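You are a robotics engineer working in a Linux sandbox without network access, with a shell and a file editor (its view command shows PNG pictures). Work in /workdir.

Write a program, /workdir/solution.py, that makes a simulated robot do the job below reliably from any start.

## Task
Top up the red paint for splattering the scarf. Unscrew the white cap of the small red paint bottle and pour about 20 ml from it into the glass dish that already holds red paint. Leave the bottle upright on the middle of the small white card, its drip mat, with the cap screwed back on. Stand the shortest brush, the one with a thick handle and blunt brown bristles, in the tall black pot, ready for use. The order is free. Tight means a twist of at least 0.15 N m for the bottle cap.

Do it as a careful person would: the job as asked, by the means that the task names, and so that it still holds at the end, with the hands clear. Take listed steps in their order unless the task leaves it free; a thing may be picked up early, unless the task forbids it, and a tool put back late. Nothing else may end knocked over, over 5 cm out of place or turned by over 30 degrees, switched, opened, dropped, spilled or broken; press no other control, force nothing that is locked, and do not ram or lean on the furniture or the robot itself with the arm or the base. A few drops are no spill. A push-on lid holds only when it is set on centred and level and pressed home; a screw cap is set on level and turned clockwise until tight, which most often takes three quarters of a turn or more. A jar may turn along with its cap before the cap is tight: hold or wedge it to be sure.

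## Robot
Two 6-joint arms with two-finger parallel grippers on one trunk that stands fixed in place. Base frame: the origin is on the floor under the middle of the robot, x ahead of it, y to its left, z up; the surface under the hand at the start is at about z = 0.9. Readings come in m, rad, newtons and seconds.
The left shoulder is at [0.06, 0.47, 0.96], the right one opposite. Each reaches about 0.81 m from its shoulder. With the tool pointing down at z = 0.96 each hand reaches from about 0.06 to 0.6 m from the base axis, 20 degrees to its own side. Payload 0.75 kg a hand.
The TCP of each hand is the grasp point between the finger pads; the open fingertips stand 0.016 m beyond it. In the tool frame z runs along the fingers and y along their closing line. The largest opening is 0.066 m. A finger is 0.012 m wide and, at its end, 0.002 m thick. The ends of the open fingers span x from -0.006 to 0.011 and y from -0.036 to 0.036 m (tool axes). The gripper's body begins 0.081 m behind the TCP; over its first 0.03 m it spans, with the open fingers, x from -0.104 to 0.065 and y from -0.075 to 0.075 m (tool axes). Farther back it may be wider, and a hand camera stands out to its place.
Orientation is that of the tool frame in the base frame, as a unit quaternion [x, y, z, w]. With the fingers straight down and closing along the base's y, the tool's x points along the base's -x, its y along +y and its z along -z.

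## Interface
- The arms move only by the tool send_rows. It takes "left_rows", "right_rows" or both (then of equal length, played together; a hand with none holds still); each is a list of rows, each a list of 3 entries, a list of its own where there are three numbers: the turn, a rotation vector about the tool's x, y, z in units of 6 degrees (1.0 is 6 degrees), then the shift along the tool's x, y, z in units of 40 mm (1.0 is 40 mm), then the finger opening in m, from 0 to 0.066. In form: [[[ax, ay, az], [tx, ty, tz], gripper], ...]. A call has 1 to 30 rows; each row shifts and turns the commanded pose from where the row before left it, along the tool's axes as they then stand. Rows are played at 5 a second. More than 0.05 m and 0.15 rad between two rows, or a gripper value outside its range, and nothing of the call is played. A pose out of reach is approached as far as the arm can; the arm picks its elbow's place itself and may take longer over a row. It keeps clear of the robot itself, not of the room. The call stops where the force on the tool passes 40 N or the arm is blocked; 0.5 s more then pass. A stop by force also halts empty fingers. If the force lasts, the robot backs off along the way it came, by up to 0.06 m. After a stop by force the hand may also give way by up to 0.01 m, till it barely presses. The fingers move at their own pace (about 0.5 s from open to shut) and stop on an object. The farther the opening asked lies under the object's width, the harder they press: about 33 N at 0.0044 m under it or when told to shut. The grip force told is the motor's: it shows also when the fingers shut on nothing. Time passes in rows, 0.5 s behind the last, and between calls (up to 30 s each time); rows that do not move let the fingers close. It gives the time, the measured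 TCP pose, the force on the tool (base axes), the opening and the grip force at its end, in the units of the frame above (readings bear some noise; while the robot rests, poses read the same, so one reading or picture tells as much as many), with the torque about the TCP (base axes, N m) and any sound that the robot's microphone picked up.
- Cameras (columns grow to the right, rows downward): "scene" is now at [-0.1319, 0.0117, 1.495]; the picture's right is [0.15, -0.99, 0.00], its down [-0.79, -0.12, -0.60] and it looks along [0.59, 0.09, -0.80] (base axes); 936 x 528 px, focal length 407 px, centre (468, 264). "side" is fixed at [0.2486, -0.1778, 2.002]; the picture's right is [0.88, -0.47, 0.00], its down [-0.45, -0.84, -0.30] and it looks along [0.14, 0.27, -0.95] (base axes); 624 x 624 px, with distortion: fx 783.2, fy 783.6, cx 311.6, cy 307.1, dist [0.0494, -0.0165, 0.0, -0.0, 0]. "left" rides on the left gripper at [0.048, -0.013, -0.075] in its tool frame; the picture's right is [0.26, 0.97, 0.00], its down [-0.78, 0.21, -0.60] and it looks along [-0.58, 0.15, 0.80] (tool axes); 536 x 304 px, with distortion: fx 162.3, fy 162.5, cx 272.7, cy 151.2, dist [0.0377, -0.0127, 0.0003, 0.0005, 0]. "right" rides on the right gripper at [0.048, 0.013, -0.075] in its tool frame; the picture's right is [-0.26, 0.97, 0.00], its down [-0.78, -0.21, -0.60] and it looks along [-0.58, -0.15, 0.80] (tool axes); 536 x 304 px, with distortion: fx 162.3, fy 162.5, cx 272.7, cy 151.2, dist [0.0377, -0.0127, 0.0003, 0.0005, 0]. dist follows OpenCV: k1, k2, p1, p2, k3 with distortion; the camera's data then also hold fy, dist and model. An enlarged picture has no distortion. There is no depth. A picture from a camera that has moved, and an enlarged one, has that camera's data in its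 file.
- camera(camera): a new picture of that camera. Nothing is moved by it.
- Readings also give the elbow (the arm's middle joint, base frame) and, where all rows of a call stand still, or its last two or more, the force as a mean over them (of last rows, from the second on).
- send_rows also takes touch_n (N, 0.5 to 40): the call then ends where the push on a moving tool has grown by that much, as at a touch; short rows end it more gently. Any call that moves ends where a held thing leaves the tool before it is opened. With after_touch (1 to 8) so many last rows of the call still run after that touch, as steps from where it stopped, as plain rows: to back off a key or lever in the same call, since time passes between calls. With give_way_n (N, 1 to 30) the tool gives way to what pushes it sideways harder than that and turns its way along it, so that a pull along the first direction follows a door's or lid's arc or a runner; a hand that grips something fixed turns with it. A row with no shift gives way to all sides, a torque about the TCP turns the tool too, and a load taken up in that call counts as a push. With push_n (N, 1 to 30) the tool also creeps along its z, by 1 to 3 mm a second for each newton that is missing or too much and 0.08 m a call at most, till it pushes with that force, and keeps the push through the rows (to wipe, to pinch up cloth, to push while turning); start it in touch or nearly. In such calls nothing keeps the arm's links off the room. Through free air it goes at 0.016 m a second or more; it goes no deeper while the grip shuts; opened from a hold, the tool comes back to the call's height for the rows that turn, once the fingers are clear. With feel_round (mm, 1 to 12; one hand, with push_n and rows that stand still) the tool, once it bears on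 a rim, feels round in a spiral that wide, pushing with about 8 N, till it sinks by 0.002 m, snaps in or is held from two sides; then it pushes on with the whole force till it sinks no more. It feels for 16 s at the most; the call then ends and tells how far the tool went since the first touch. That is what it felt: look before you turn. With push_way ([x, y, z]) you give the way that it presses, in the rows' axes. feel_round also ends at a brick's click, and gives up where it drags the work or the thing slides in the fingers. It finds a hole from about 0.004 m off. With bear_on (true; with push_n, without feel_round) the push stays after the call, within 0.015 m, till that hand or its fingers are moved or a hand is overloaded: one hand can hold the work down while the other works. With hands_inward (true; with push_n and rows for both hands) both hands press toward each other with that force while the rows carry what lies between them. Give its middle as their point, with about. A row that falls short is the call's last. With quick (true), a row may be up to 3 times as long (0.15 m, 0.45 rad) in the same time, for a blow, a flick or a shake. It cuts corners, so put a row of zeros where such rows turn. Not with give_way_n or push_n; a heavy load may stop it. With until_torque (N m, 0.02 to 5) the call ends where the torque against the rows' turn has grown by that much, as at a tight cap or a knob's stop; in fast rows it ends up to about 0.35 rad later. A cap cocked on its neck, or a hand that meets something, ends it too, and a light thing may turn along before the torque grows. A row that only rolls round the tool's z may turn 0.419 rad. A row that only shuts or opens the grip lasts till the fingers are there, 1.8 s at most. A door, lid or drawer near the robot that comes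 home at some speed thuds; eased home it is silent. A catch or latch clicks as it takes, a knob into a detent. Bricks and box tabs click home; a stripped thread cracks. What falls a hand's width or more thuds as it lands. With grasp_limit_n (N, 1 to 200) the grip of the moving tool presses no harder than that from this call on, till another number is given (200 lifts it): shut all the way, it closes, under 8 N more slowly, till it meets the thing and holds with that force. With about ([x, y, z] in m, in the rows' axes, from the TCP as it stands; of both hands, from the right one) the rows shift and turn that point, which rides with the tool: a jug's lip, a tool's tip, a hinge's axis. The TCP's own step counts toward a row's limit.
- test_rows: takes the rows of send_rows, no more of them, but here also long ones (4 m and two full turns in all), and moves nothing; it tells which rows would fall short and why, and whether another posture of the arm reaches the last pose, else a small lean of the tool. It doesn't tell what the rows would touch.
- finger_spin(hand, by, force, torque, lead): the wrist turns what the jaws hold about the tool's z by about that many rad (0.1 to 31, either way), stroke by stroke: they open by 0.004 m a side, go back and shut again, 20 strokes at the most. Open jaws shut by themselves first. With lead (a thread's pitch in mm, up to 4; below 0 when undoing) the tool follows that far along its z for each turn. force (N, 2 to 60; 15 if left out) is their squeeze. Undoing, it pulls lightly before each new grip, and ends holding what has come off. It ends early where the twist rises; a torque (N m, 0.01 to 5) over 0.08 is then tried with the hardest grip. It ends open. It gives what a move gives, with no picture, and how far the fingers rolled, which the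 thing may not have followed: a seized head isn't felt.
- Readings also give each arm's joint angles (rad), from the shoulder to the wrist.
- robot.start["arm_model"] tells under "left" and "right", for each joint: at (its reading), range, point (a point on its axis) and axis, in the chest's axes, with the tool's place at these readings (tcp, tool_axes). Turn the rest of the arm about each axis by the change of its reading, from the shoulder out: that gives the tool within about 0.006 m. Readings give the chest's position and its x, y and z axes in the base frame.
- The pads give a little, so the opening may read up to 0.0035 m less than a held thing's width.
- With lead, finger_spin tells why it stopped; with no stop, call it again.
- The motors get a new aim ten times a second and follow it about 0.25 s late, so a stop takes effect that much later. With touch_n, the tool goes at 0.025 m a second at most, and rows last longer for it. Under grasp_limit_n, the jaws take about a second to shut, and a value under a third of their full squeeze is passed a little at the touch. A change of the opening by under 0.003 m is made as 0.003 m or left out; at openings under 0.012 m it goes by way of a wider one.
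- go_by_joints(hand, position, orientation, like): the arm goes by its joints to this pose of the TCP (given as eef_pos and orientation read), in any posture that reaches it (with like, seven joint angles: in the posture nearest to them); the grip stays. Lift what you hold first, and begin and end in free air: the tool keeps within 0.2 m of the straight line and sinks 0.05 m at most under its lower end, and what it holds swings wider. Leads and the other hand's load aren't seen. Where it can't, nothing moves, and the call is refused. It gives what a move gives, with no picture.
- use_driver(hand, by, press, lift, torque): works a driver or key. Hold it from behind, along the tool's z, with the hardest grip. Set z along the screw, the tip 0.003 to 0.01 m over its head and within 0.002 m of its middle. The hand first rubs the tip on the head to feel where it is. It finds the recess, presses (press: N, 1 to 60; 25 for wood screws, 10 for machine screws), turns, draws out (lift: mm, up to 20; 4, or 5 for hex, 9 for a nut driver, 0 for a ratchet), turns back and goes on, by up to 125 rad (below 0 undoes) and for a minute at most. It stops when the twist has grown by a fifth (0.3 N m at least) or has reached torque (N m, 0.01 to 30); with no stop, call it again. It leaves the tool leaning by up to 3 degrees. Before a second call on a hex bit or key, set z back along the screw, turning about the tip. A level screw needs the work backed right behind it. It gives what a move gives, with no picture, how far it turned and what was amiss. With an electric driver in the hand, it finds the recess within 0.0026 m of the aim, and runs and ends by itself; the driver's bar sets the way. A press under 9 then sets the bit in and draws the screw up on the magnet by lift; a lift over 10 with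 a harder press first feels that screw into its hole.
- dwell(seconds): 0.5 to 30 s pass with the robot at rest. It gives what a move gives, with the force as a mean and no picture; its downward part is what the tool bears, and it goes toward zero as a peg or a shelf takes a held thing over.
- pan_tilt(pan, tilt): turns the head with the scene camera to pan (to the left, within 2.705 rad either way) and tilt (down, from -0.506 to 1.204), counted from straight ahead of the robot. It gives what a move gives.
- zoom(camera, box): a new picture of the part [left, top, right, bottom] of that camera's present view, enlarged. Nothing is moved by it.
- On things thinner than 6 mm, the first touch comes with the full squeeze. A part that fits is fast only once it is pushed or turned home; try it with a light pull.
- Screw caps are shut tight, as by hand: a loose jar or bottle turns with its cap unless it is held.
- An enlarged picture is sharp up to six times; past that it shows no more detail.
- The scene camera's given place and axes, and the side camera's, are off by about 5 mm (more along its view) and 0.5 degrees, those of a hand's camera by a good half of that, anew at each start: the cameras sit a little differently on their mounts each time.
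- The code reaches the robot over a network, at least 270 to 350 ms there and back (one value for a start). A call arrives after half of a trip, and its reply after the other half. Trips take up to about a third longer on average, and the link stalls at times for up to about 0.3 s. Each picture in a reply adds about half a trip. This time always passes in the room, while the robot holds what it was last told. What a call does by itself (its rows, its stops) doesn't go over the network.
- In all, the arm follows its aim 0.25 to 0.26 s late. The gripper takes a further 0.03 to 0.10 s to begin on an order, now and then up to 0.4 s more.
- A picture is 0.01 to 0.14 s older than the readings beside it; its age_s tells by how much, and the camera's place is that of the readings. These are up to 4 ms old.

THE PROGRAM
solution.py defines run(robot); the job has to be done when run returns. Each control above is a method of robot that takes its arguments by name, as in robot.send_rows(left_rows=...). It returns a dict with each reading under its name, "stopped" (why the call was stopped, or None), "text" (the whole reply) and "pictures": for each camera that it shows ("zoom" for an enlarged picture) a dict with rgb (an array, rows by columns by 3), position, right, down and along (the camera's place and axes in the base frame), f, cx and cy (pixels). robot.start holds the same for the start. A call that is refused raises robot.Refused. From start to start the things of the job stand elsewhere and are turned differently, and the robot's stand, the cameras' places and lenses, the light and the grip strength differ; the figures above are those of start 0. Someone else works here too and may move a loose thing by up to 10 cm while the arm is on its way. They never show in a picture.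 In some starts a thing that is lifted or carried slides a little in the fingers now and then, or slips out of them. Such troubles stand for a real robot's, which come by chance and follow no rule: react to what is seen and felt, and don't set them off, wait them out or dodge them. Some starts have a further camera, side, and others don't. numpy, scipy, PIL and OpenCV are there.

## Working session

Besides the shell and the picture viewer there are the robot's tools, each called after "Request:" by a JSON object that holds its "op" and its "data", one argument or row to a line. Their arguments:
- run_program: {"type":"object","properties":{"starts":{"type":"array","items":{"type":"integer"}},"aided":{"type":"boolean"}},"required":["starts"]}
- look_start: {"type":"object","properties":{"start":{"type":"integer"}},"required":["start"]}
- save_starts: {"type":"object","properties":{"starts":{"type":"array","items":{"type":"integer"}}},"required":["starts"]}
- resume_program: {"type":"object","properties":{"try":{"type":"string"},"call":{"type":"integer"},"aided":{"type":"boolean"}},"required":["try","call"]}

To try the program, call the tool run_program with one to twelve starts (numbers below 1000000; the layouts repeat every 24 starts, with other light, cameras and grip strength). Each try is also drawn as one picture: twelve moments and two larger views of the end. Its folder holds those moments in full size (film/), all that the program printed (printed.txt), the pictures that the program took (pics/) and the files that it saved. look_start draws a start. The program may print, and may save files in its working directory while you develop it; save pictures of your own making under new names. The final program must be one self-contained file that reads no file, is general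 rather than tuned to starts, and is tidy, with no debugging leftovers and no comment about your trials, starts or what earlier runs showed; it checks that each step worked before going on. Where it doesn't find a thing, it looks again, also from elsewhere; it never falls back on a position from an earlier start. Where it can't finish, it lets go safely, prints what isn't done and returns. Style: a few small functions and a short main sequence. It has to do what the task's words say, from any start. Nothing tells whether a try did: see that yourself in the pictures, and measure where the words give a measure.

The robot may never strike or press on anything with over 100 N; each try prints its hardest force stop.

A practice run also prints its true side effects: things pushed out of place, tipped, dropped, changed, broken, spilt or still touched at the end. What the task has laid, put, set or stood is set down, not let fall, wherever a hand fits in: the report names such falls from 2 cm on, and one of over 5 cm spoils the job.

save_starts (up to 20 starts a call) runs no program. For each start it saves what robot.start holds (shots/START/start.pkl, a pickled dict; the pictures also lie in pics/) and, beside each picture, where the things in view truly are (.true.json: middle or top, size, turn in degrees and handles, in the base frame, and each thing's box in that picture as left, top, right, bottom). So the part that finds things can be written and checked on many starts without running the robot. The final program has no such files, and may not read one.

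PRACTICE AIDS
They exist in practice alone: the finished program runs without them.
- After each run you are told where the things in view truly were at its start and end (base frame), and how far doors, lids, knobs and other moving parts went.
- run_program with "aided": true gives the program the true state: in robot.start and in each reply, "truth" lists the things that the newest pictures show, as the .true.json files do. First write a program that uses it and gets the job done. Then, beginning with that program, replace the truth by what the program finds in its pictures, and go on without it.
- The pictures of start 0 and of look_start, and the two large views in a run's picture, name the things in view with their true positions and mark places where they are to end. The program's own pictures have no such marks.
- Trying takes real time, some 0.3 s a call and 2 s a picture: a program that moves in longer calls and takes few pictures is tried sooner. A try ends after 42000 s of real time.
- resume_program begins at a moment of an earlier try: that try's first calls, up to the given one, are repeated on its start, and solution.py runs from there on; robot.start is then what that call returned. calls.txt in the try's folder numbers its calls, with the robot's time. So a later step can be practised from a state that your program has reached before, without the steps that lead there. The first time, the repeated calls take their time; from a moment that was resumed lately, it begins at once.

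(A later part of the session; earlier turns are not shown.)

View /workdir/dev/m0.png

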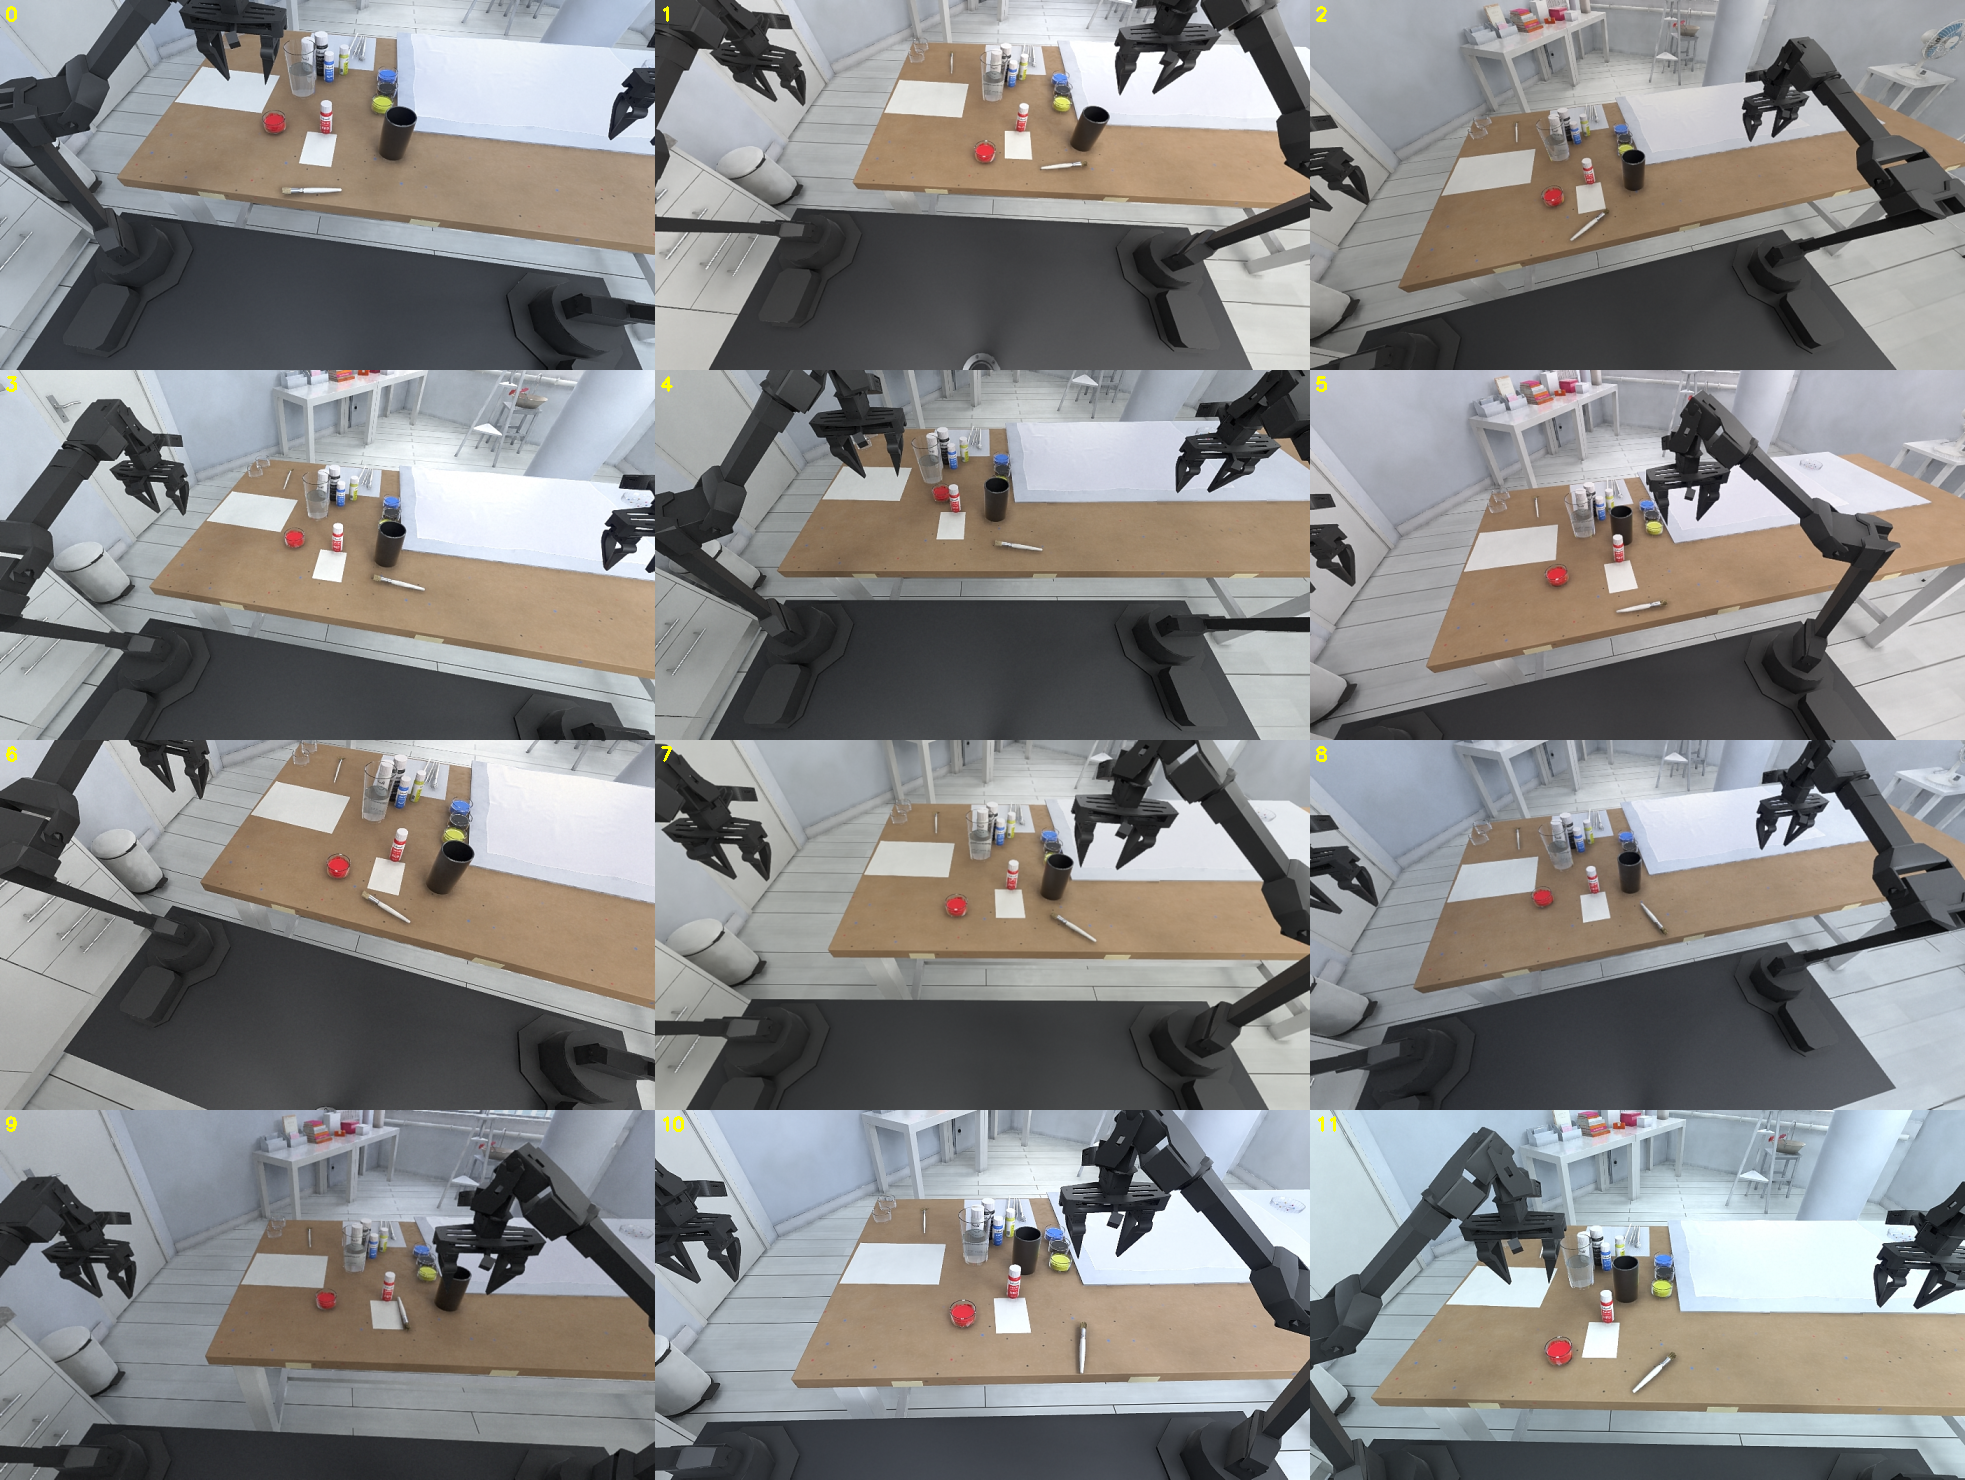

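View /workdir/dev/m1.png

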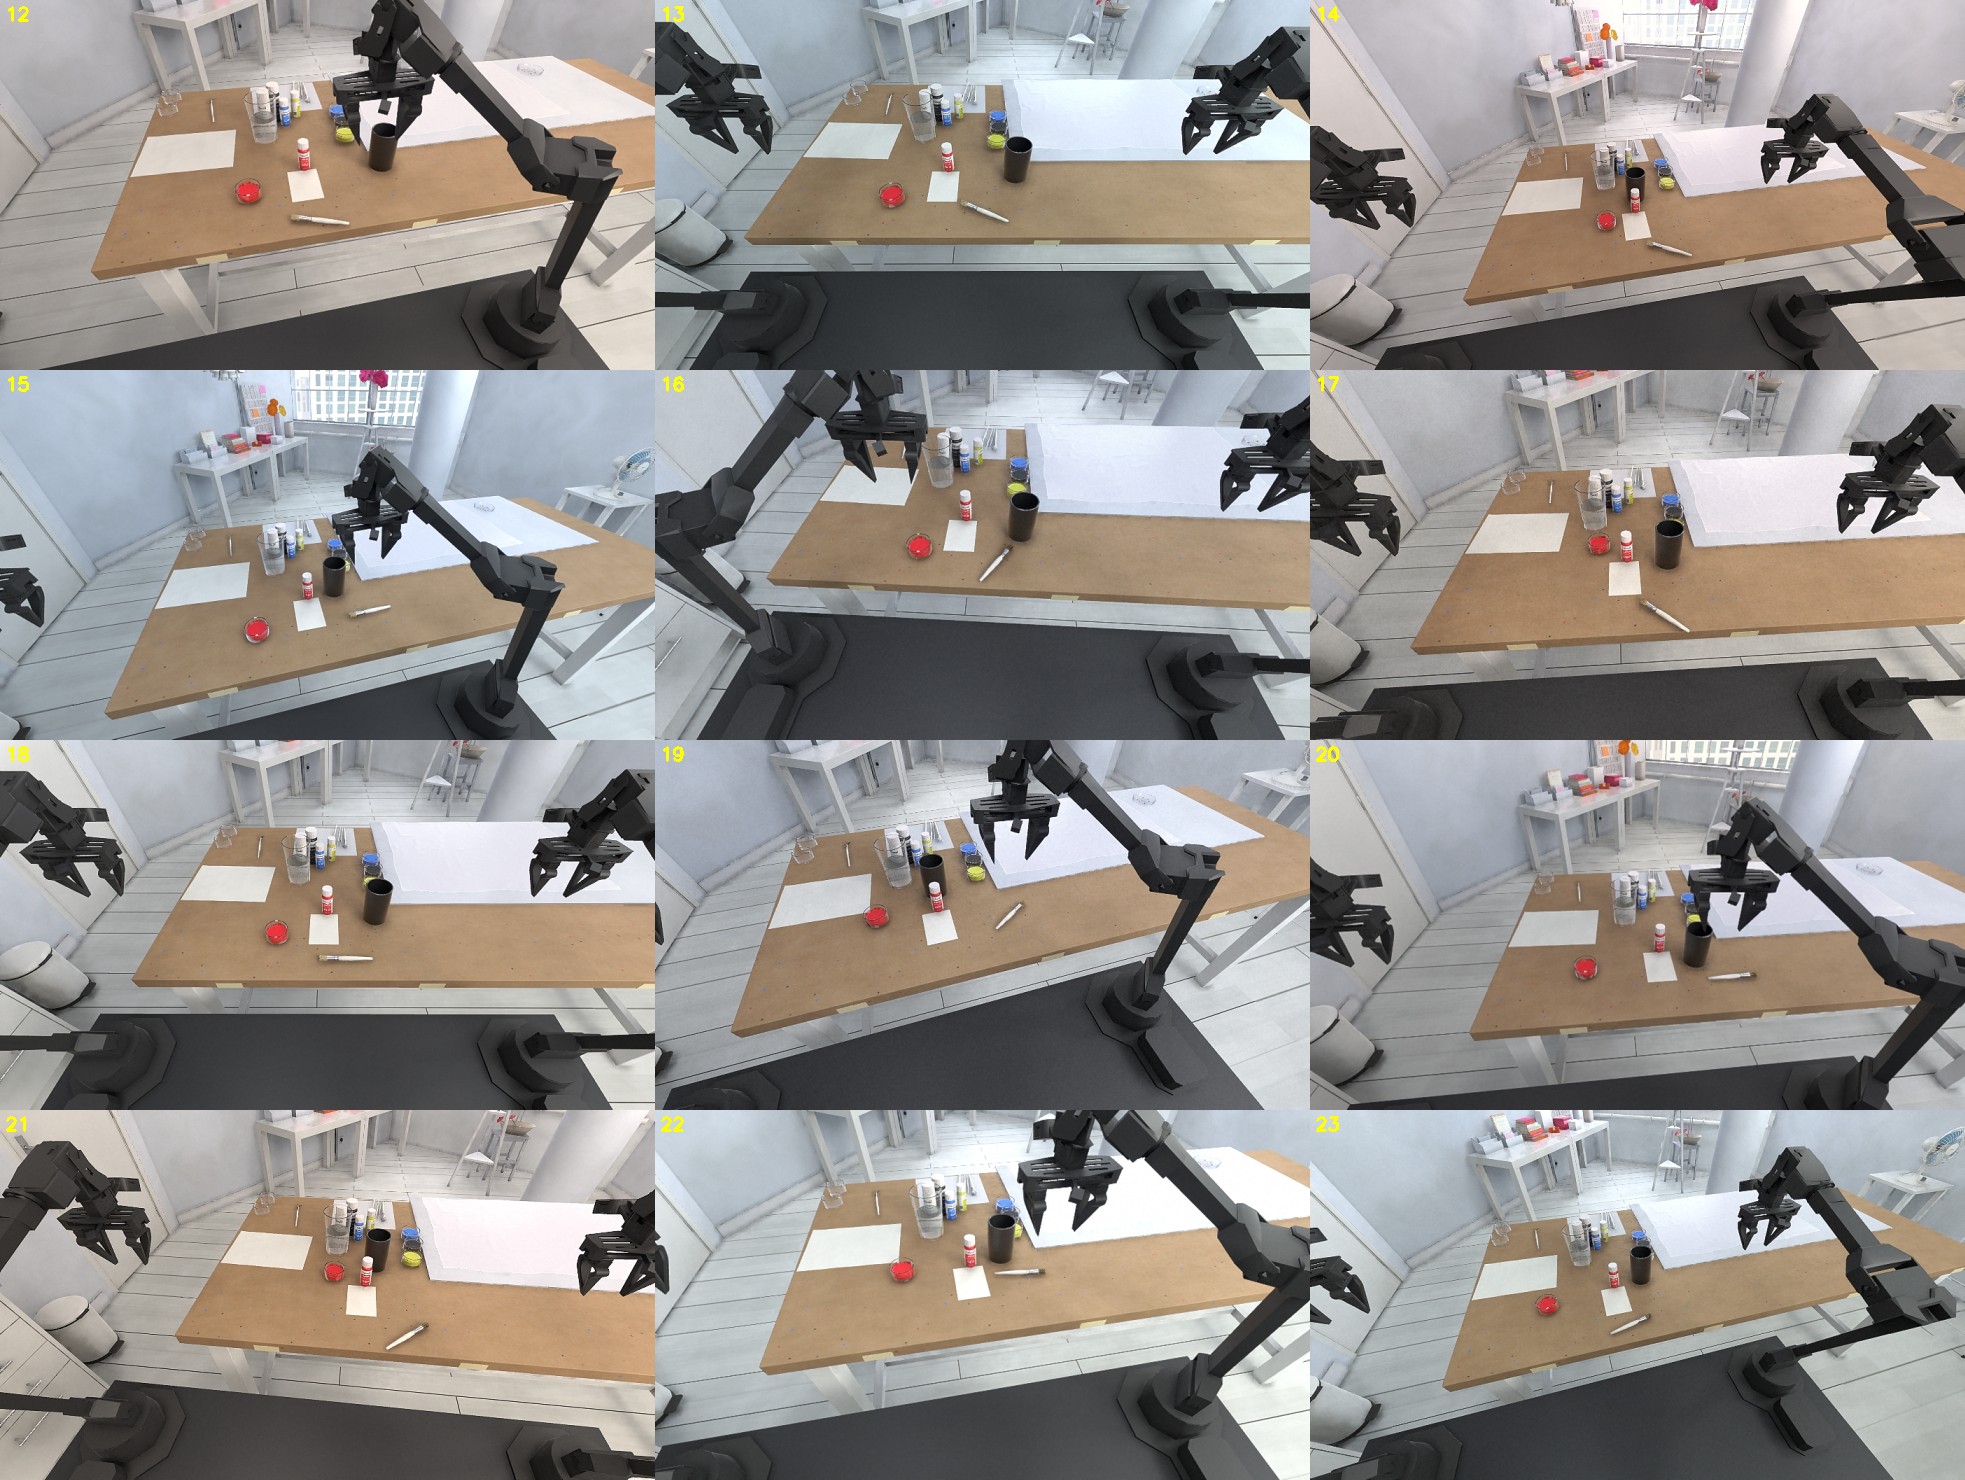

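```bash
cd /workdir; python3 -c "
import json,pickle,glob
names=set()
for s in range(40):
    T={}
    for f in glob.glob(f'shots/{s}/pics/*.true.json'):
        for x in json.load(open(f))['things']: T[x['name']]=x; names.add(x['name'])
    st=pickle.load(open(f'shots/{s}/start.pkl','rb'))
    if s<26: print(s,' '.join('%s %s %s|'%(n.split()[-1],T[n].get('centre',[0,0])[:2],T[n].get('yaw') if n in('stencil brush','blank gift card') else '') for n in ['paint bottle','red paint dish','blank gift card','stencil brush','brush pot']), T['paint bottle']['foot_top_z'], [n for n in T if n not in ['paint bottle','red paint dish','blank gift card','stencil brush','brush pot','bottle cap']])
for s in range(40):
    st=pickle.load(open(f'shots/{s}/start.pkl','rb')); p=st['pictures']
    print(s, st['left_eef_pos'],st['right_eef_pos'],st['head pan, tilt'], p['scene']['position'], p['scene']['f'],p['scene']['rgb'].shape, p['side']['position'] if 'side' in p else None, p['left']['f'])
print(names)
"; cat shots/3/pics/000_scene.true.json
```

```text
0 bottle [0.501, 0.1] | dish [0.494, 0.255] | card [0.425, 0.11] 0.0| brush [0.272, 0.103] 101.0| pot [0.448, -0.097] | [0.9, 0.995] []
1 bottle [0.501, -0.1] | dish [0.369, 0.02] | card [0.425, -0.09] 0.0| brush [0.336, -0.234] -80.0| pot [0.443, -0.308] | [0.9, 0.995] ['yellow paint dish']
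2 bottle [0.501, 0.0] | dish [0.442, 0.129] | card [0.425, 0.01] 0.0| brush [0.307, 0.02] -57.0| pot [0.452, -0.152] | [0.9, 0.995] []
3 bottle [0.501, 0.1] | dish [0.508, 0.249] | card [0.425, 0.11] 0.0| brush [0.385, -0.101] 84.0| pot [0.485, -0.062] | [0.9, 0.995] ['test sheet']
4 bottle [0.501, 0.1] | dish [0.571, 0.157] | card [0.425, 0.11] 0.0| brush [0.327, -0.108] 80.0| pot [0.478, -0.041] | [0.9, 0.995] []
5 bottle [0.501, -0.1] | dish [0.455, 0.106] | card [0.425, -0.09] 0.0| brush [0.286, -0.13] -91.0| pot [0.606, -0.131] | [0.9, 0.995] []
6 bottle [0.501, 0.0] | dish [0.399, 0.151] | card [0.425, 0.01] 0.0| brush [0.307, -0.007] 69.0| pot [0.438, -0.14] | [0.9, 0.995] []
7 bottle [0.551, -0.1] | dish [0.444, 0.075] | card [0.475, -0.09] 0.0| brush [0.373, -0.268] 47.0| pot [0.526, -0.233] | [0.9, 0.995] []
8 bottle [0.501, 0.0] | dish [0.492, 0.179] | card [0.425, 0.01] 0.0| brush [0.324, -0.17] -162.0| pot [0.494, -0.13] | [0.9, 0.995] []
9 bottle [0.601, -0.15] | dish [0.568, 0.05] | card [0.525, -0.14] 0.0| brush [0.529, -0.193] -177.0| pot [0.583, -0.344] | [0.9, 0.995] []
10 bottle [0.501, -0.1] | dish [0.414, 0.039] | card [0.425, -0.09] 0.0| brush [0.313, -0.252] -16.0| pot [0.626, -0.147] | [0.9, 0.995] []
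11 bottle [0.501, 0.1] | dish [0.366, 0.21] | card [0.425, 0.11] 0.0| brush [0.316, -0.032] -43.0| pot [0.613, 0.052] | [0.9, 0.995] []
12 bottle [0.601, -0.1] | dish [0.509, 0.068] | card [0.525, -0.09] 0.0| brush [0.378, -0.105] 71.0| pot [0.572, -0.336] | [0.9, 0.995] []
13 bottle [0.501, 0.1] | dish [0.371, 0.254] | card [0.425, 0.11] 0.0| brush [0.32, -0.014] 64.0| pot [0.474, -0.116] | [0.9, 0.995] ['test sheet']
14 bottle [0.501, -0.1] | dish [0.449, 0.014] | card [0.425, -0.09] 0.0| brush [0.301, -0.178] 61.0| pot [0.579, -0.113] | [0.9, 0.995] []
15 bottle [0.501, -0.1] | dish [0.381, 0.074] | card [0.425, -0.09] 0.0| brush [0.384, -0.288] 94.0| pot [0.514, -0.197] | [0.9, 0.995] []
16 bottle [0.501, 0.1] | dish [0.358, 0.22] | card [0.425, 0.11] 0.0| brush [0.322, -0.001] -34.0| pot [0.445, -0.07] | [0.9, 0.995] []
17 bottle [0.501, 0.0] | dish [0.557, 0.086] | card [0.425, 0.01] 0.0| brush [0.287, -0.085] 48.0| pot [0.486, -0.121] | [0.9, 0.995] []
18 bottle [0.501, 0.0] | dish [0.392, 0.15] | card [0.425, 0.01] 0.0| brush [0.306, -0.052] 90.0| pot [0.478, -0.153] | [0.9, 0.995] []
19 bottle [0.501, -0.05] | dish [0.504, 0.139] | card [0.425, -0.04] 0.0| brush [0.405, -0.264] -56.0| pot [0.589, -0.057] | [0.9, 0.995] []
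20 bottle [0.551, -0.15] | dish [0.471, 0.089] | card [0.475, -0.14] 0.0| brush [0.406, -0.352] -90.0| pot [0.495, -0.258] | [0.9, 0.995] []
21 bottle [0.551, -0.05] | dish [0.581, 0.053] | card [0.475, -0.04] 0.0| brush [0.345, -0.165] -52.0| pot [0.649, -0.083] | [0.9, 0.995] []
22 bottle [0.551, -0.1] | dish [0.541, 0.099] | card [0.475, -0.09] 0.0| brush [0.482, -0.237] -98.0| pot [0.575, -0.197] | [0.9, 0.995] []
23 bottle [0.501, -0.1] | dish [0.449, 0.143] | card [0.425, -0.09] 0.0| brush [0.303, -0.118] -76.0| pot [0.516, -0.207] | [0.9, 0.995] []
24 bottle [0.501, 0.1] | dish [0.494, 0.255] | card [0.425, 0.11] 0.0| brush [0.272, 0.103] 101.0| pot [0.448, -0.097] | [0.9, 0.995] []
25 bottle [0.501, -0.1] | dish [0.369, 0.02] | card [0.425, -0.09] 0.0| brush [0.336, -0.234] -80.0| pot [0.443, -0.308] | [0.9, 0.995] []
0 [0.2881, 0.2068, 1.2125] [0.3005, -0.47, 1.1583] [0.155, 0.93] [-0.1319  0.0117  1.495 ] 407.2 (528, 936, 3) [ 0.2486 -0.1778  2.002 ] 162.3
1 [0.3003, 0.4699, 1.1581] [0.303, -0.2884, 1.2123] [0.065, 0.991] [-0.1349  0.0047  1.4905] 335.5 (528, 936, 3) [0.0427 0.1715 1.9788] 162.3
2 [0.3003, 0.4707, 1.1582] [0.3004, -0.4696, 1.158] [-0.251, 0.796] [-0.1263 -0.0208  1.5057] 330.7 (528, 936, 3) [0.0061 0.0888 1.9768] 162.3
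3 [0.3008, 0.4705, 1.1579] [0.3006, -0.4703, 1.1581] [0.185, 0.791] [-0.1248  0.0153  1.506 ] 368.4 (528, 936, 3) [7.4000e-03 6.0000e-04 1.9792e+00] 162.3
4 [0.2874, 0.2084, 1.2125] [0.3008, -0.4699, 1.1585] [0.009, 0.939] [-1.3160e-01  7.0000e-04  1.4942e+00] 338.0 (528, 936, 3) [ 0.0575 -0.1728  1.9086] 162.3
5 [0.3007, 0.4701, 1.1582] [0.2805, -0.2157, 1.2126] [-0.223, 0.744] [-0.1234 -0.019   1.51  ] 362.2 (528, 936, 3) [0.178  0.301  1.9346] 162.3
6 [0.3005, 0.4698, 1.1582] [0.3008, -0.47, 1.158] [0.312, 1.012] [-0.1397  0.0218  1.4888] 381.1 (528, 936, 3) [0.3795 0.1595 2.0326] 162.3
7 [0.3003, 0.4695, 1.1579] [0.279, -0.2187, 1.2132] [0.009, 0.866] [-1.2740e-01  7.0000e-04  1.4999e+00] 378.7 (528, 936, 3) [ 3.7780e-01 -7.0000e-04  2.0249e+00] 162.3
8 [0.3003, 0.4704, 1.1588] [0.3001, -0.4701, 1.1581] [-0.234, 0.908] [-0.1318 -0.0179  1.4966] 333.8 (528, 936, 3) [0.4368 0.0377 2.0441] 162.3
9 [0.3007, 0.47, 1.1581] [0.276, -0.222, 1.2126] [0.058, 0.7] [-0.1195  0.005   1.5139] 398.4 (528, 936, 3) [7.4660e-01 1.0000e-03 1.9994e+00] 162.3
10 [0.3004, 0.4703, 1.1582] [0.2909, -0.2033, 1.2119] [-0.023, 0.763] [-0.1221 -0.0019  1.5085] 434.2 (528, 936, 3) [0.5115 0.0965 2.0089] 162.3
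11 [0.2949, 0.1967, 1.2121] [0.3002, -0.4703, 1.1585] [0.014, 0.681] [-1.1860e-01  1.2000e-03  1.5155e+00] 423.5 (528, 936, 3) [ 0.2558 -0.3951  1.9274] 162.3
12 [0.3004, 0.4697, 1.1585] [0.2944, -0.1974, 1.2122] [-0.211, 0.749] [-0.1234 -0.018   1.5097] 437.4 (528, 936, 3) [-0.016   0.2594  2.294 ] 162.3
13 [0.3003, 0.4706, 1.1582] [0.3002, -0.4703, 1.1586] [-0.003, 0.827] [-1.2530e-01 -3.0000e-04  1.5031e+00] 368.2 (528, 936, 3) [ 0.6142 -0.0096  1.9997] 162.3
14 [0.3003, 0.4698, 1.1582] [0.3001, -0.4702, 1.1582] [-0.164, 0.661] [-0.1191 -0.0145  1.5172] 319.0 (528, 936, 3) [ 0.5818 -0.0039  2.0369] 162.3
15 [0.3005, 0.47, 1.1586] [0.2861, -0.2094, 1.2125] [-0.239, 0.614] [-0.1187 -0.0215  1.5215] 343.0 (528, 936, 3) [ 0.5999 -0.0111  2.005 ] 162.3
16 [0.2865, 0.2079, 1.2126] [0.3007, -0.4697, 1.1582] [0.058, 0.895] [-0.1291  0.0046  1.4976] 385.9 (528, 936, 3) [ 0.0683 -0.1865  1.9509] 162.3
17 [0.3005, 0.4697, 1.1579] [0.3009, -0.4704, 1.158] [-0.052, 0.764] [-0.1223 -0.0045  1.5084] 405.0 (528, 936, 3) [ 0.6071 -0.1487  2.0146] 162.3
18 [0.3005, 0.4699, 1.1579] [0.3002, -0.4702, 1.1587] [-0.003, 0.817] [-1.247e-01 -3.000e-04  1.504e+00] 373.7 (528, 936, 3) [0.1141 0.1786 2.0016] 162.3
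19 [0.3003, 0.4698, 1.1579] [0.2924, -0.2007, 1.2128] [-0.279, 0.831] [-0.1286 -0.0225  1.5028] 378.3 (528, 936, 3) [ 0.6364 -0.0717  1.9878] 162.3
20 [0.3004, 0.4702, 1.1588] [0.2813, -0.2161, 1.2127] [-0.091, 0.644] [-0.1176 -0.0082  1.5187] 387.9 (528, 936, 3) [0.4036 0.3987 1.9911] 162.3
21 [0.3003, 0.4702, 1.1584] [0.3003, -0.4699, 1.1588] [0.101, 0.792] [-0.1239  0.0084  1.506 ] 393.6 (528, 936, 3) [0.5939 0.1139 2.0589] 162.3
22 [0.3008, 0.47, 1.1578] [0.2764, -0.2219, 1.2125] [-0.171, 0.826] [-0.1264 -0.0139  1.5032] 425.6 (528, 936, 3) [0.215  0.5135 2.2774] 162.3
23 [0.3007, 0.4701, 1.1581] [0.3005, -0.4703, 1.1585] [-0.255, 0.801] [-0.1267 -0.021   1.5052] 325.7 (528, 936, 3) [0.2118 0.1594 2.0204] 162.3
24 [0.2831, 0.2137, 1.2121] [0.3008, -0.4701, 1.1583] [0.218, 0.773] [-0.1245  0.0183  1.5075] 383.5 (528, 936, 3) [ 0.0277 -0.0373  1.9478] 162.3
25 [0.3002, 0.4699, 1.1581] [0.2875, -0.2063, 1.212] [-0.014, 0.955] [-1.3250e-01 -1.0000e-03  1.4931e+00] 369.4 (528, 936, 3) [0.1096 0.3162 1.9668] 162.3
26 [0.3004, 0.4704, 1.1582] [0.3003, -0.4697, 1.1579] [0.241, 0.93] [-0.1333  0.0181  1.4949] 415.9 (528, 936, 3) [ 0.0626 -0.0541  2.0006] 162.3
27 [0.2872, 0.2086, 1.2124] [0.3008, -0.4704, 1.1581] [0.094, 0.654] [-0.1179  0.0084  1.5179] 352.1 (528, 936, 3) [ 0.0773 -0.191   1.9611] 162.3
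28 [0.2473, 0.1529, 1.212] [0.3008, -0.4698, 1.1587] [-0.005, 0.883] [-1.2830e-01 -5.0000e-04  1.4985e+00] 362.0 (528, 936, 3) [ 0.3547 -0.418   1.9349] 162.3
29 [0.301, 0.4702, 1.1581] [0.2965, -0.1944, 1.2121] [0.059, 0.684] [-0.1188  0.0053  1.5153] 363.7 (528, 936, 3) [0.5413 0.0695 1.9802] 162.3
30 [0.3006, 0.4698, 1.1581] [0.3009, -0.4697, 1.158] [-0.192, 0.735] [-0.1224 -0.0165  1.5108] 364.2 (528, 936, 3) [ 0.6022 -0.0731  2.0045] 162.3
31 [0.3005, 0.4696, 1.1579] [0.2928, -0.2005, 1.2127] [0.014, 0.66] [-1.1780e-01  1.3000e-03  1.5174e+00] 357.8 (528, 936, 3) [0.3514 0.2688 2.0052] 162.3
32 [0.3002, 0.4704, 1.1586] [0.3003, -0.47, 1.1582] [0.248, 0.71] [-0.1224  0.0214  1.5129] 392.2 (528, 936, 3) [ 0.0064 -0.0169  1.9774] 162.3
33 [0.3007, 0.4701, 1.1581] [0.2789, -0.2182, 1.2124] [-0.473, 0.613] [-0.1261 -0.0413  1.5217] 385.4 (528, 936, 3) [ 0.4387 -0.0459  2.0439] 162.3
34 [0.3002, 0.4703, 1.1583] [0.3004, -0.4697, 1.1578] [0.028, 0.815] [-0.1246  0.0023  1.504 ] 340.0 (528, 936, 3) [ 0.3949 -0.1119  2.0543] 162.3
35 [0.3, 0.1882, 1.2109] [0.3005, -0.4702, 1.1585] [0.41, 0.859] [-0.1336  0.0319  1.5005] 370.0 (528, 936, 3) [ 0.2253 -0.382   1.9262] 162.3
36 [0.3005, 0.4697, 1.1583] [0.2751, -0.2233, 1.213] [-0.03, 0.789] [-0.1234 -0.0024  1.5062] 366.5 (528, 936, 3) [ 0.0965 -0.043   1.9771] 162.3
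37 [0.2952, 0.1973, 1.2128] [0.3004, -0.4703, 1.1587] [-0.086, 0.805] [-0.1244 -0.0071  1.5049] 360.3 (528, 936, 3) [ 0.0562 -0.2926  1.9352] 162.3
38 [0.3001, 0.4698, 1.1581] [0.2896, -0.2043, 1.2123] [0.07, 0.627] [-0.1168  0.0064  1.5204] 329.3 (528, 936, 3) [0.4744 0.1523 1.9907] 162.3
39 [0.3006, 0.4701, 1.1582] [0.284, -0.2132, 1.2125] [-0.326, 0.698] [-0.1239 -0.028   1.5141] 325.7 (528, 936, 3) [ 0.5587 -0.0219  2.0149] 162.3
{'brush pot', 'paint bottle', 'red paint dish', 'yellow paint dish', 'test sheet', 'bottle cap', 'stencil brush', 'blank gift card'}
{"time_s": 0.0, "things": [{"name": "paint bottle", "centre": [0.501, 0.1, 0.948], "size": [0.034, 0.034, 0.094], "yaw": -90.0, "tilt": 1, "foot_top_z": [0.9, 0.995], "box": [474, 232, 490, 260]}, {"name": "red paint dish", "centre": [0.508, 0.249, 0.918], "size": [0.069, 0.069, 0.036], "yaw": 75.0, "tilt": 0, "foot_top_z": [0.9, 0.936], "box": [406, 225, 435, 255]}, {"name": "blank gift card", "centre": [0.425, 0.11, 0.9], "size": [0.127, 0.089, 0.001], "yaw": 0.0, "tilt": 0, "foot_top_z": [0.9, 0.901], "box": [446, 256, 495, 303]}, {"name": "stencil brush", "centre": [0.385, -0.101, 0.907], "size": [0.147, 0.016, 0.016], "yaw": 84.0, "tilt": 1, "foot_top_z": [0.897, 0.916], "box": [533, 292, 607, 315]}, {"name": "brush pot", "centre": [0.485, -0.062, 0.962], "size": [0.08, 0.08, 0.125], "yaw": 82.0, "tilt": 0, "foot_top_z": [0.9, 1.025], "box": [533, 215, 581, 282]}, {"name": "test sheet", "centre": [0.66, 0.46, 0.9], "corners": [[0.77, 0.605, 0.902], [0.56, 0.612, 0.9], [0.55, 0.315, 0.9], [0.76, 0.308, 0.9]], "top_z": 0.902, "own_corners": [[0.56, 0.612, 0.9], [0.55, 0.315, 0.9], [0.76, 0.308, 0.9], [0.77, 0.605, 0.902]], "lies_open": 1.0, "box": [295, 173, 425, 231]}]}
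```

```bash
cd /workdir; cat > solution.py <<'E'
import numpy as np, os, time
def px(p, X):
    d = np.array(X) - p['position']
    z = d @ p['along']
    return p['cx'] + p['f'] * (d @ p['right']) / z, p['cy'] + p['f'] * (d @ p['down']) / z
def run(robot):
    s = robot.start
    print(os.getcwd(), os.listdir('.'), [a for a in dir(robot) if not a.startswith('_')])
    print(s['truth'])
    T = {t['name']: t for t in s['truth']} if isinstance(s['truth'], list) else {t['name']: t for t in s['truth']['things']}
    p = s['pictures']['scene']
    for n in ['paint bottle', 'red paint dish', 'stencil brush', 'brush pot']:
        u, v = px(p, T[n]['centre'])
        r = robot.zoom(camera='scene', box=[int(u - 45), int(v - 45), int(u + 45), int(v + 45)])
        z = r['pictures']['zoom']
        print(n, u, v, {k: (b if k != 'rgb' else b.shape) for k, b in z.items()}, r['text'], list(r))
    r = robot.zoom(camera='scene', box=[400, 150, 556, 238])
    z = r['pictures']['zoom']
    print({k: (b if k != 'rgb' else b.shape) for k, b in z.items()})
    r = robot.zoom(camera='left', box=[200, 100, 300, 200])
    z = r['pictures']['zoom']
    print({k: (b if k != 'rgb' else b.shape) for k, b in z.items()})
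    r = robot.send_rows(left_rows=[[[0, 0, 0], [0, 0, 0.5], 0.03]] * 3)
    print(r['text'], list(r), list(r['pictures']))
    r = robot.test_rows(left_rows=[[[0, 0, 0], [-10, 0, 0.5], 0.03]])
    print(r['text'], list(r))
    r = robot.pan_tilt(pan=0.0, tilt=0.7)
    print(r['text'], list(r), list(r['pictures']))
    r = robot.dwell(seconds=0.5)
    print(r['text'], list(r), list(r['pictures']))
    r = robot.camera(camera='scene')
    print(r['text'], list(r), list(r['pictures']))
E
```

```text
(no output)
```

Request:
{"op": "run_program", "data": {
  "starts": [0],
  "aided": true
}}

```text
start 0: the program ran to its end; ended at 8 s after 11 calls; force stops 0; side effects: none; picture: runs/003_start0/film.png
truly, at the start (base frame, m): paint bottle middle [0.501, 0.1, 0.948], turned -90.0 degrees; red paint dish middle [0.494, 0.255, 0.918], turned 154.0 degrees; blank gift card middle [0.425, 0.11, 0.9], turned 0.0 degrees; stencil brush middle [0.272, 0.103, 0.907], turned 101.0 degrees; brush pot middle [0.448, -0.097, 0.962], turned -63.0 degrees; bottle cap middle [0.502, 0.1, 0.988], turned -90.0 degrees
truly, at the end (base frame, m): paint bottle middle [0.501, 0.1, 0.948], turned -90.0 degrees; red paint dish middle [0.494, 0.255, 0.918], turned 154.0 degrees; blank gift card middle [0.425, 0.11, 0.9], turned 0.0 degrees; stencil brush middle [0.272, 0.103, 0.907], turned 101.0 degrees; brush pot middle [0.448, -0.097, 0.962], turned -63.0 degrees; bottle cap middle [0.502, 0.1, 0.988], turned -90.0 degrees; water glass middle [0.674, 0.205, 0.98], turned -90.0 degrees
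eft hand would fall short', 'truth', 'pictures']
time_s: 6.2
left_eef_pos: [0.2896, 0.2054, 1.1483]
left_orientation: [-0.001, 1.0, 0.01, -0.008]
left_ft_force: [10.4, -11.8, 10.2]
left_moment: [0.19, 0.24, 0.0]
left_opening: 0.0301
left_grip_force: 0.1
left_joint angles: [0.855, 0.035, 0.0, 1.232, 0.0, 1.902, 0.857]
left_elbow: [0.1061, 0.4169, 1.2582]
right_eef_pos: [0.3004, -0.4702, 1.1584]
right_orientation: [-0.001, 1.0, -0.001, -0.003]
right_ft_force: [-1.6, 0.7, -1.7]
right_moment: [0.01, -0.21, 0.0]
right_opening: 0.0659
right_grip_force: 0.0
right_joint angles: [0.0, -0.335, 0.0, 1.583, -0.002, 1.902, -0.003]
right_elbow: [0.0171, -0.47, 1.2629]
chest position: [0.0, 0.0002, 0.9602]
chest axes: [[1.0, 0.0, 0.0], [0.0, 1.0, 0.0], [0.0, 0.0, 1.0]]
head pan, tilt: [0.002, 0.7] ['stopped', 'text', 'time_s', 'left_eef_pos', 'left_orientation', 'left_ft_force', 'left_moment', 'left_opening', 'left_grip_force', 'left_joint angles', 'left_elbow', 'right_eef_pos', 'right_orientation', 'right_ft_force', 'right_moment', 'right_opening', 'right_grip_force', 'right_joint angles', 'right_elbow', 'chest position', 'chest axes', 'head pan, tilt', 'truth', 'pictures'] []
time_s: 7.5
left_eef_pos: [0.2895, 0.2055, 1.1483]
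left_orientation: [-0.001, 1.0, 0.01, -0.008]
left_ft_force: [10.0, -10.9, 10.2]
left_mean force: [10.13, -11.33, 9.42]
left_moment: [0.23, 0.2, 0.0]
left_opening: 0.0301
left_grip_force: 0.0
left_joint angles: [0.855, 0.033, 0.0, 1.232, 0.0, 1.901, 0.857]
left_elbow: [0.1061, 0.4169, 1.2582]
right_eef_pos: [0.3004, -0.4702, 1.1584]
right_orientation: [-0.001, 1.0, -0.001, -0.003]
right_ft_force: [-0.1, 1.0, -1.7]
right_mean force: [-0.81, 0.52, -1.08]
right_moment: [-0.03, -0.14, -0.04]
right_opening: 0.0659
right_grip_force: 0.1
right_joint angles: [0.0, -0.335, 0.0, 1.583, -0.002, 1.902, -0.003]
right_elbow: [0.0171, -0.47, 1.2629]
chest position: [0.0, 0.0002, 0.9602]
chest axes: [[1.0, 0.0, 0.0], [0.0, 1.0, 0.0], [0.0, 0.0, 1.0]]
head pan, tilt: [0.002, 0.7] ['stopped', 'text', 'time_s', 'left_eef_pos', 'left_orientation', 'left_ft_force', 'left_mean force', 'left_moment', 'left_opening', 'left_grip_force', 'left_joint angles', 'left_elbow', 'right_eef_pos', 'right_orientation', 'right_ft_force', 'right_mean force', 'right_moment', 'right_opening', 'right_grip_force', 'right_joint angles', 'right_elbow', 'chest position', 'chest axes', 'head pan, tilt', 'truth', 'pictures'] []
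taken ['stopped', 'text', 'taken', 'truth', 'pictures'] ['scene']
```

```bash
cd /workdir; ls -R runs/003_start0; head -c 6500 runs/003_start0/printed.txt | cut -c1-900; cat runs/003_start0/calls.txt; grep -n -A3 "fall short" runs/003_start0/printed.txt | cut -c1-700
```

```text
runs/003_start0:
calls.txt
film
film.png
pics
printed.txt
solution.py

runs/003_start0/film:
00_0s.png
01_0s.png
02_6s.png
03_6s.png
04_6s.png
05_6s.png
06_8s.png
07_8s.png
08_8s.png
09_8s.png
10_8s.png
11_8s.png

runs/003_start0/pics:
000_left.json
000_left.png
000_right.json
000_right.png
000_scene.json
000_scene.png
000_side.json
000_side.png
001_zoom.json
001_zoom.png
002_zoom.json
002_zoom.png
003_zoom.json
003_zoom.png
004_zoom.json
004_zoom.png
005_zoom.json
005_zoom.png
006_zoom.json
006_zoom.png
012_scene.json
012_scene.png
/workdir/runs/003_start0 ['.link', 'solution.py', 'printed.txt', 'pics'] ['Refused', 'start']
[{'name': 'paint bottle', 'centre': [0.501, 0.1, 0.948], 'size': [0.034, 0.034, 0.094], 'yaw': -90.0, 'tilt': 1, 'foot_top_z': [0.9, 0.995]}, {'name': 'red paint dish', 'centre': [0.494, 0.255, 0.918], 'size': [0.069, 0.069, 0.036], 'yaw': 154.0, 'tilt': 0, 'foot_top_z': [0.9, 0.936]}, {'name': 'blank gift card', 'centre': [0.425, 0.11, 0.9], 'size': [0.127, 0.089, 0.001], 'yaw': 0.0, 'tilt': 0, 'foot_top_z': [0.9, 0.901]}, {'name': 'stencil brush', 'centre': [0.272, 0.103, 0.907], 'size': [0.147, 0.016, 0.016], 'yaw': 101.0, 'tilt': 1, 'foot_top_z': [0.897, 0.916]}, {'name': 'brush pot', 'centre': [0.448, -0.097, 0.962], 'size': [0.08, 0.08, 0.125], 'yaw': -63.0, 'tilt': 0, 'foot_top_z': [0.9, 1.025]}, {'name': 'bottle cap', 'centre': [0.502, 0.1, 0.988], 'size': [0.03, 0.03, 0.022], 'yaw': -90.0, 'tilt': 1, 'foot_top_z': [0.977, 1.0]}]
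paint bottle 473.13753180130846 172.2793873679821 {'position': array([-0.1319,  0.0117,  1.495 ]), 'right': array([ 0.1542, -0.988 ,  0.    ]), 'down': array([-0.7918, -0.1236, -0.5982]), 'along': array([ 0.591 ,  0.0923, -0.8014]), 'f': 2389.0, 'cx': 438.7, 'cy': 803.7, 'age_s': 0.029, 'rgb': (528, 936, 3)} 5.87 times; it has an f, cx and cy of its own ['stopped', 'text', '5.87 times; it has an f, cx and cy of its own', 'truth', 'pictures']
red paint dish 399.4641374255797 178.01345929622886 {'position': array([-0.1319,  0.0117,  1.495 ]), 'right': array([ 0.1542, -0.988 ,  0.    ]), 'down': array([-0.7918, -0.1236, -0.5982]), 'along': array([ 0.591 ,  0.0923, -0.8014]), 'f': 2389.0, 'cx': 872.8, 'cy': 768.5, 'age_s': 0.04, 'rgb': (528, 936, 3)} 5.87 times; it has an f, cx and cy of its own ['stopped', 'text', '5.87 times; it has an f, cx and cy of its own', 'truth', 'pictures']
stencil brush 452.17181989480997 275.7048409582509 {'position': array([-0.1319,  0.0117,  1.495 ]), 'right': array([ 0.1542, -0.988 ,  0.    ]), 'down': array([-0.7918, -0.1236, -0.5982]), 'along': array([ 0.591 ,  0.0923, -0.8014]), 'f': 2389.0, 'cx': 561.9, 'cy': 199.5, 'age_s': 0.042, 'rgb': (528, 936, 3)} 5.87 times; it has an f, cx and cy of its own ['stopped', 'text', '5.87 times; it has an f, cx and cy of its own', 'truth', 'pictures']
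brush pot 573.475062978551 195.99941834670784 {'position': array([-0.1319,  0.0117,  1.495 ]), 'right': array([ 0.1542, -0.988 ,  0.    ]), 'down': array([-0.7918, -0.1236, -0.5982]), 'along': array([ 0.591 ,  0.0923, -0.8014]), 'f': 2389.0, 'cx': -148.0, 'cy': 668.8, 'age_s': 0.043, 'rgb': (528, 936, 3)} 5.87 times; it has an f, cx and cy of its own ['stopped', 'text', '5.87 times; it has an f, cx and cy of its own', 'truth', 'pictures']
{'position': array([-0.1319,  0.0117,  1.495 ]), 'right': array([ 0.1542, -0.988 ,  0.    ]), 'down': array([-0.7918, -0.1236, -0.5982]), 'along': array([ 0.591 ,  0.0923, -0.8014]), 'f': 2443.3, 'cx': 408.0, 'cy': 684.0, 'age_s': 0.028, 'rgb': (528, 936, 3)}
{'position': array([0.2407, 0.1939, 1.2873]), 'right': array([-0.2554,  0.9668,  0.0095]), 'down': array([0.7801, 0.2003, 0.5927]), 'along': array([ 0.5711,  0.1588, -0.8054]), 'f': 499.4, 'cx': 337.1, 'cy': 156.8, 'age_s': 0.018, 'rgb': (306, 536, 3)}
time_s: 4.4
left_eef_pos: [0.2902, 0.205, 1.1491]
left_orientation: [-0.001, 1.0, 0.01, -0.008]
left_ft_force: [11.9, -13.8, 11.7]
left_moment: [0.18, 0.23, 0.0]
left_opening: 0.0301
left_grip_force: 0.0
left_joint angles: [0.855, 0.037, 0.0, 1.227, 0.0, 1.906, 0.857]
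left_elbow: [0.1061, 0.4169, 1.2582]
right_eef_pos: [0.3004, -0.4701, 1.1584]
right_orientation: [-0.002, 1.0, -0.001, -0.003]
right_ft_force: [-0.8, 1.1, -1.8]
right_moment: [-0.03, -0.2, -0.04]
right_opening: 0.0659
right_grip_force: 0.1
right_joint angles: [0.0, -0.335, 0.0, 1.583, -0.002, 1.901, -0.003]
right_elbow: [0.0171, -0.47, 1.2629]
left joints allow a turn about the tool's z of: [3.84, -2.094]
chest position: [0.0, 0.0002, 0.9602]
chest axes: [[1.0, 0.0, 0.0], [0.0, 1.0, 0.0], [0.0, 0.0, 1.0]]
head pan, tilt: [0.155, 0.93] ['stopped', 'text', 'time_s', 'left_eef_pos', 'left_orientation', 'left_ft_force', 'left_moment', 'left_opening', 'left_grip_force', 'left_joint angles', 'left_elbow', 'right_eef_pos', 'right_orientation', 'right_ft_force', 'right_moment', 'right_opening', 'right_grip_force', 'right_joint angles', 'right_elbow', "left joints allow a turn about the tool's z of", 'chest position', 'chest axes', 'head pan, tilt', 'truth', 'pictures'] []
left hand would fall short: row 1 (row 1: joint 5 at its end (1 is at the shoulder); short by 0.244 m and 0.0 rad; no clear posture reaches the last pose from here) ['stopped', 'text', 'left hand would fall short', 'truth', 'pictures']
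time_s: 6.2
left_eef_pos: [0.2896, 0.2054, 1.1483]
left_orientation: [-0.001, 1.0, 0.01, -0.008]
left_ft_force: [10.4, -11.8, 10.2]
left_moment: [0.19, 0.24, 0.0]
left_opening: 0.0301
left_grip_force: 0.1
left_joint angles: [0.855, 0.035, 0.0, 1.232, 0.0, 1.902, 0.857]
left_elbow: [0.1061, 0.4169, 1.2582]
right_eef_pos: [0.3004, -0.4702, 1.1584]
right_orientation: [-0.001, 1.0, -0.001, -0.003]
right_ft_force: [-1.6, 0.7, -1.7]
right_moment: [0.01, -0.21, 0.0]
right_opening: 0.0659
right_grip_force: 0.0
right_joint angles: [0.0, -0.335, 0.0, 1.583, -0.002, 1.902, -0.003]
right_elbow: [0.0171, -0.47, 1.2629]
chest position: [0.0, 0.0002, 0.9602]
chest axes: [[1.0, 0.0, 0.0], [0.0, 1.0, 0.0], [0.0, 0.0, 1.0]]
head pan, tilt: [0.002, 0.7] ['stopped', 'text', 'time_s', 'left_eef_pos', 'left_orientation', 'left_ft_force', 'left_moment', 'left_opening', 'left_grip_force', 'left_joint angles', 'left_elbow', 'right_eef_pos', 'right_orientation', 'right_ft_force', 'right_moment', 'right_opening', 'right_grip_force', 'right_joint angles', 'right_elbow', 'chest position', 'chest axes', 'head pan, tilt', 'truth', 'pictures'] []
time_s: 7.5
left_eef_pos: [0.2895, 0.2055, 1.1483]
left_orientation: [-0.001, 1.0, 0.01, -0.008]
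left_ft_force: [10.0, -10.9, 10.2]
left_mean force: [10.13, -11.33, 9.42]
left_moment: [0.23, 0.2, 0.0]
left_opening: 0.0301
left_grip_force: 0.0
left_joint angles: [0.855, 0.033, 0.0, 1.232, 0.0, 1.901, 0.857]
left_elbow: [0.1061, 0.4169, 1.2582]
right_eef_pos: [0.3004, -0.4702, 1.1584]
right_orientation: [-0.001, 1.0, -0.001, -0.003]
right_ft_force: [-0.1, 1.0, -1.7]
right_mean force: [-0.81, 0.52, -1.08]
right_moment: [-0.03, -0.14, -0.04]
right_opening: 0.0659
right_grip_force: 0.1
right_joint angles: [0.0, -0.335, 0.0, 1.583, -0.002, 1
1 0.3 s zoom
2 0.8 s zoom
3 1.3 s zoom
4 1.8 s zoom
5 2.3 s zoom
6 2.8 s zoom
7 4.4 s send_rows
8 4.8 s test_rows
9 6.2 s pan_tilt
10 7.5 s dwell
11 7.8 s camera
30:left hand would fall short: row 1 (row 1: joint 5 at its end (1 is at the shoulder); short by 0.244 m and 0.0 rad; no clear posture reaches the last pose from here) ['stopped', 'text', 'left hand would fall short', 'truth', 'pictures']
31-time_s: 6.2
32-left_eef_pos: [0.2896, 0.2054, 1.1483]
33-left_orientation: [-0.001, 1.0, 0.01, -0.008]
```

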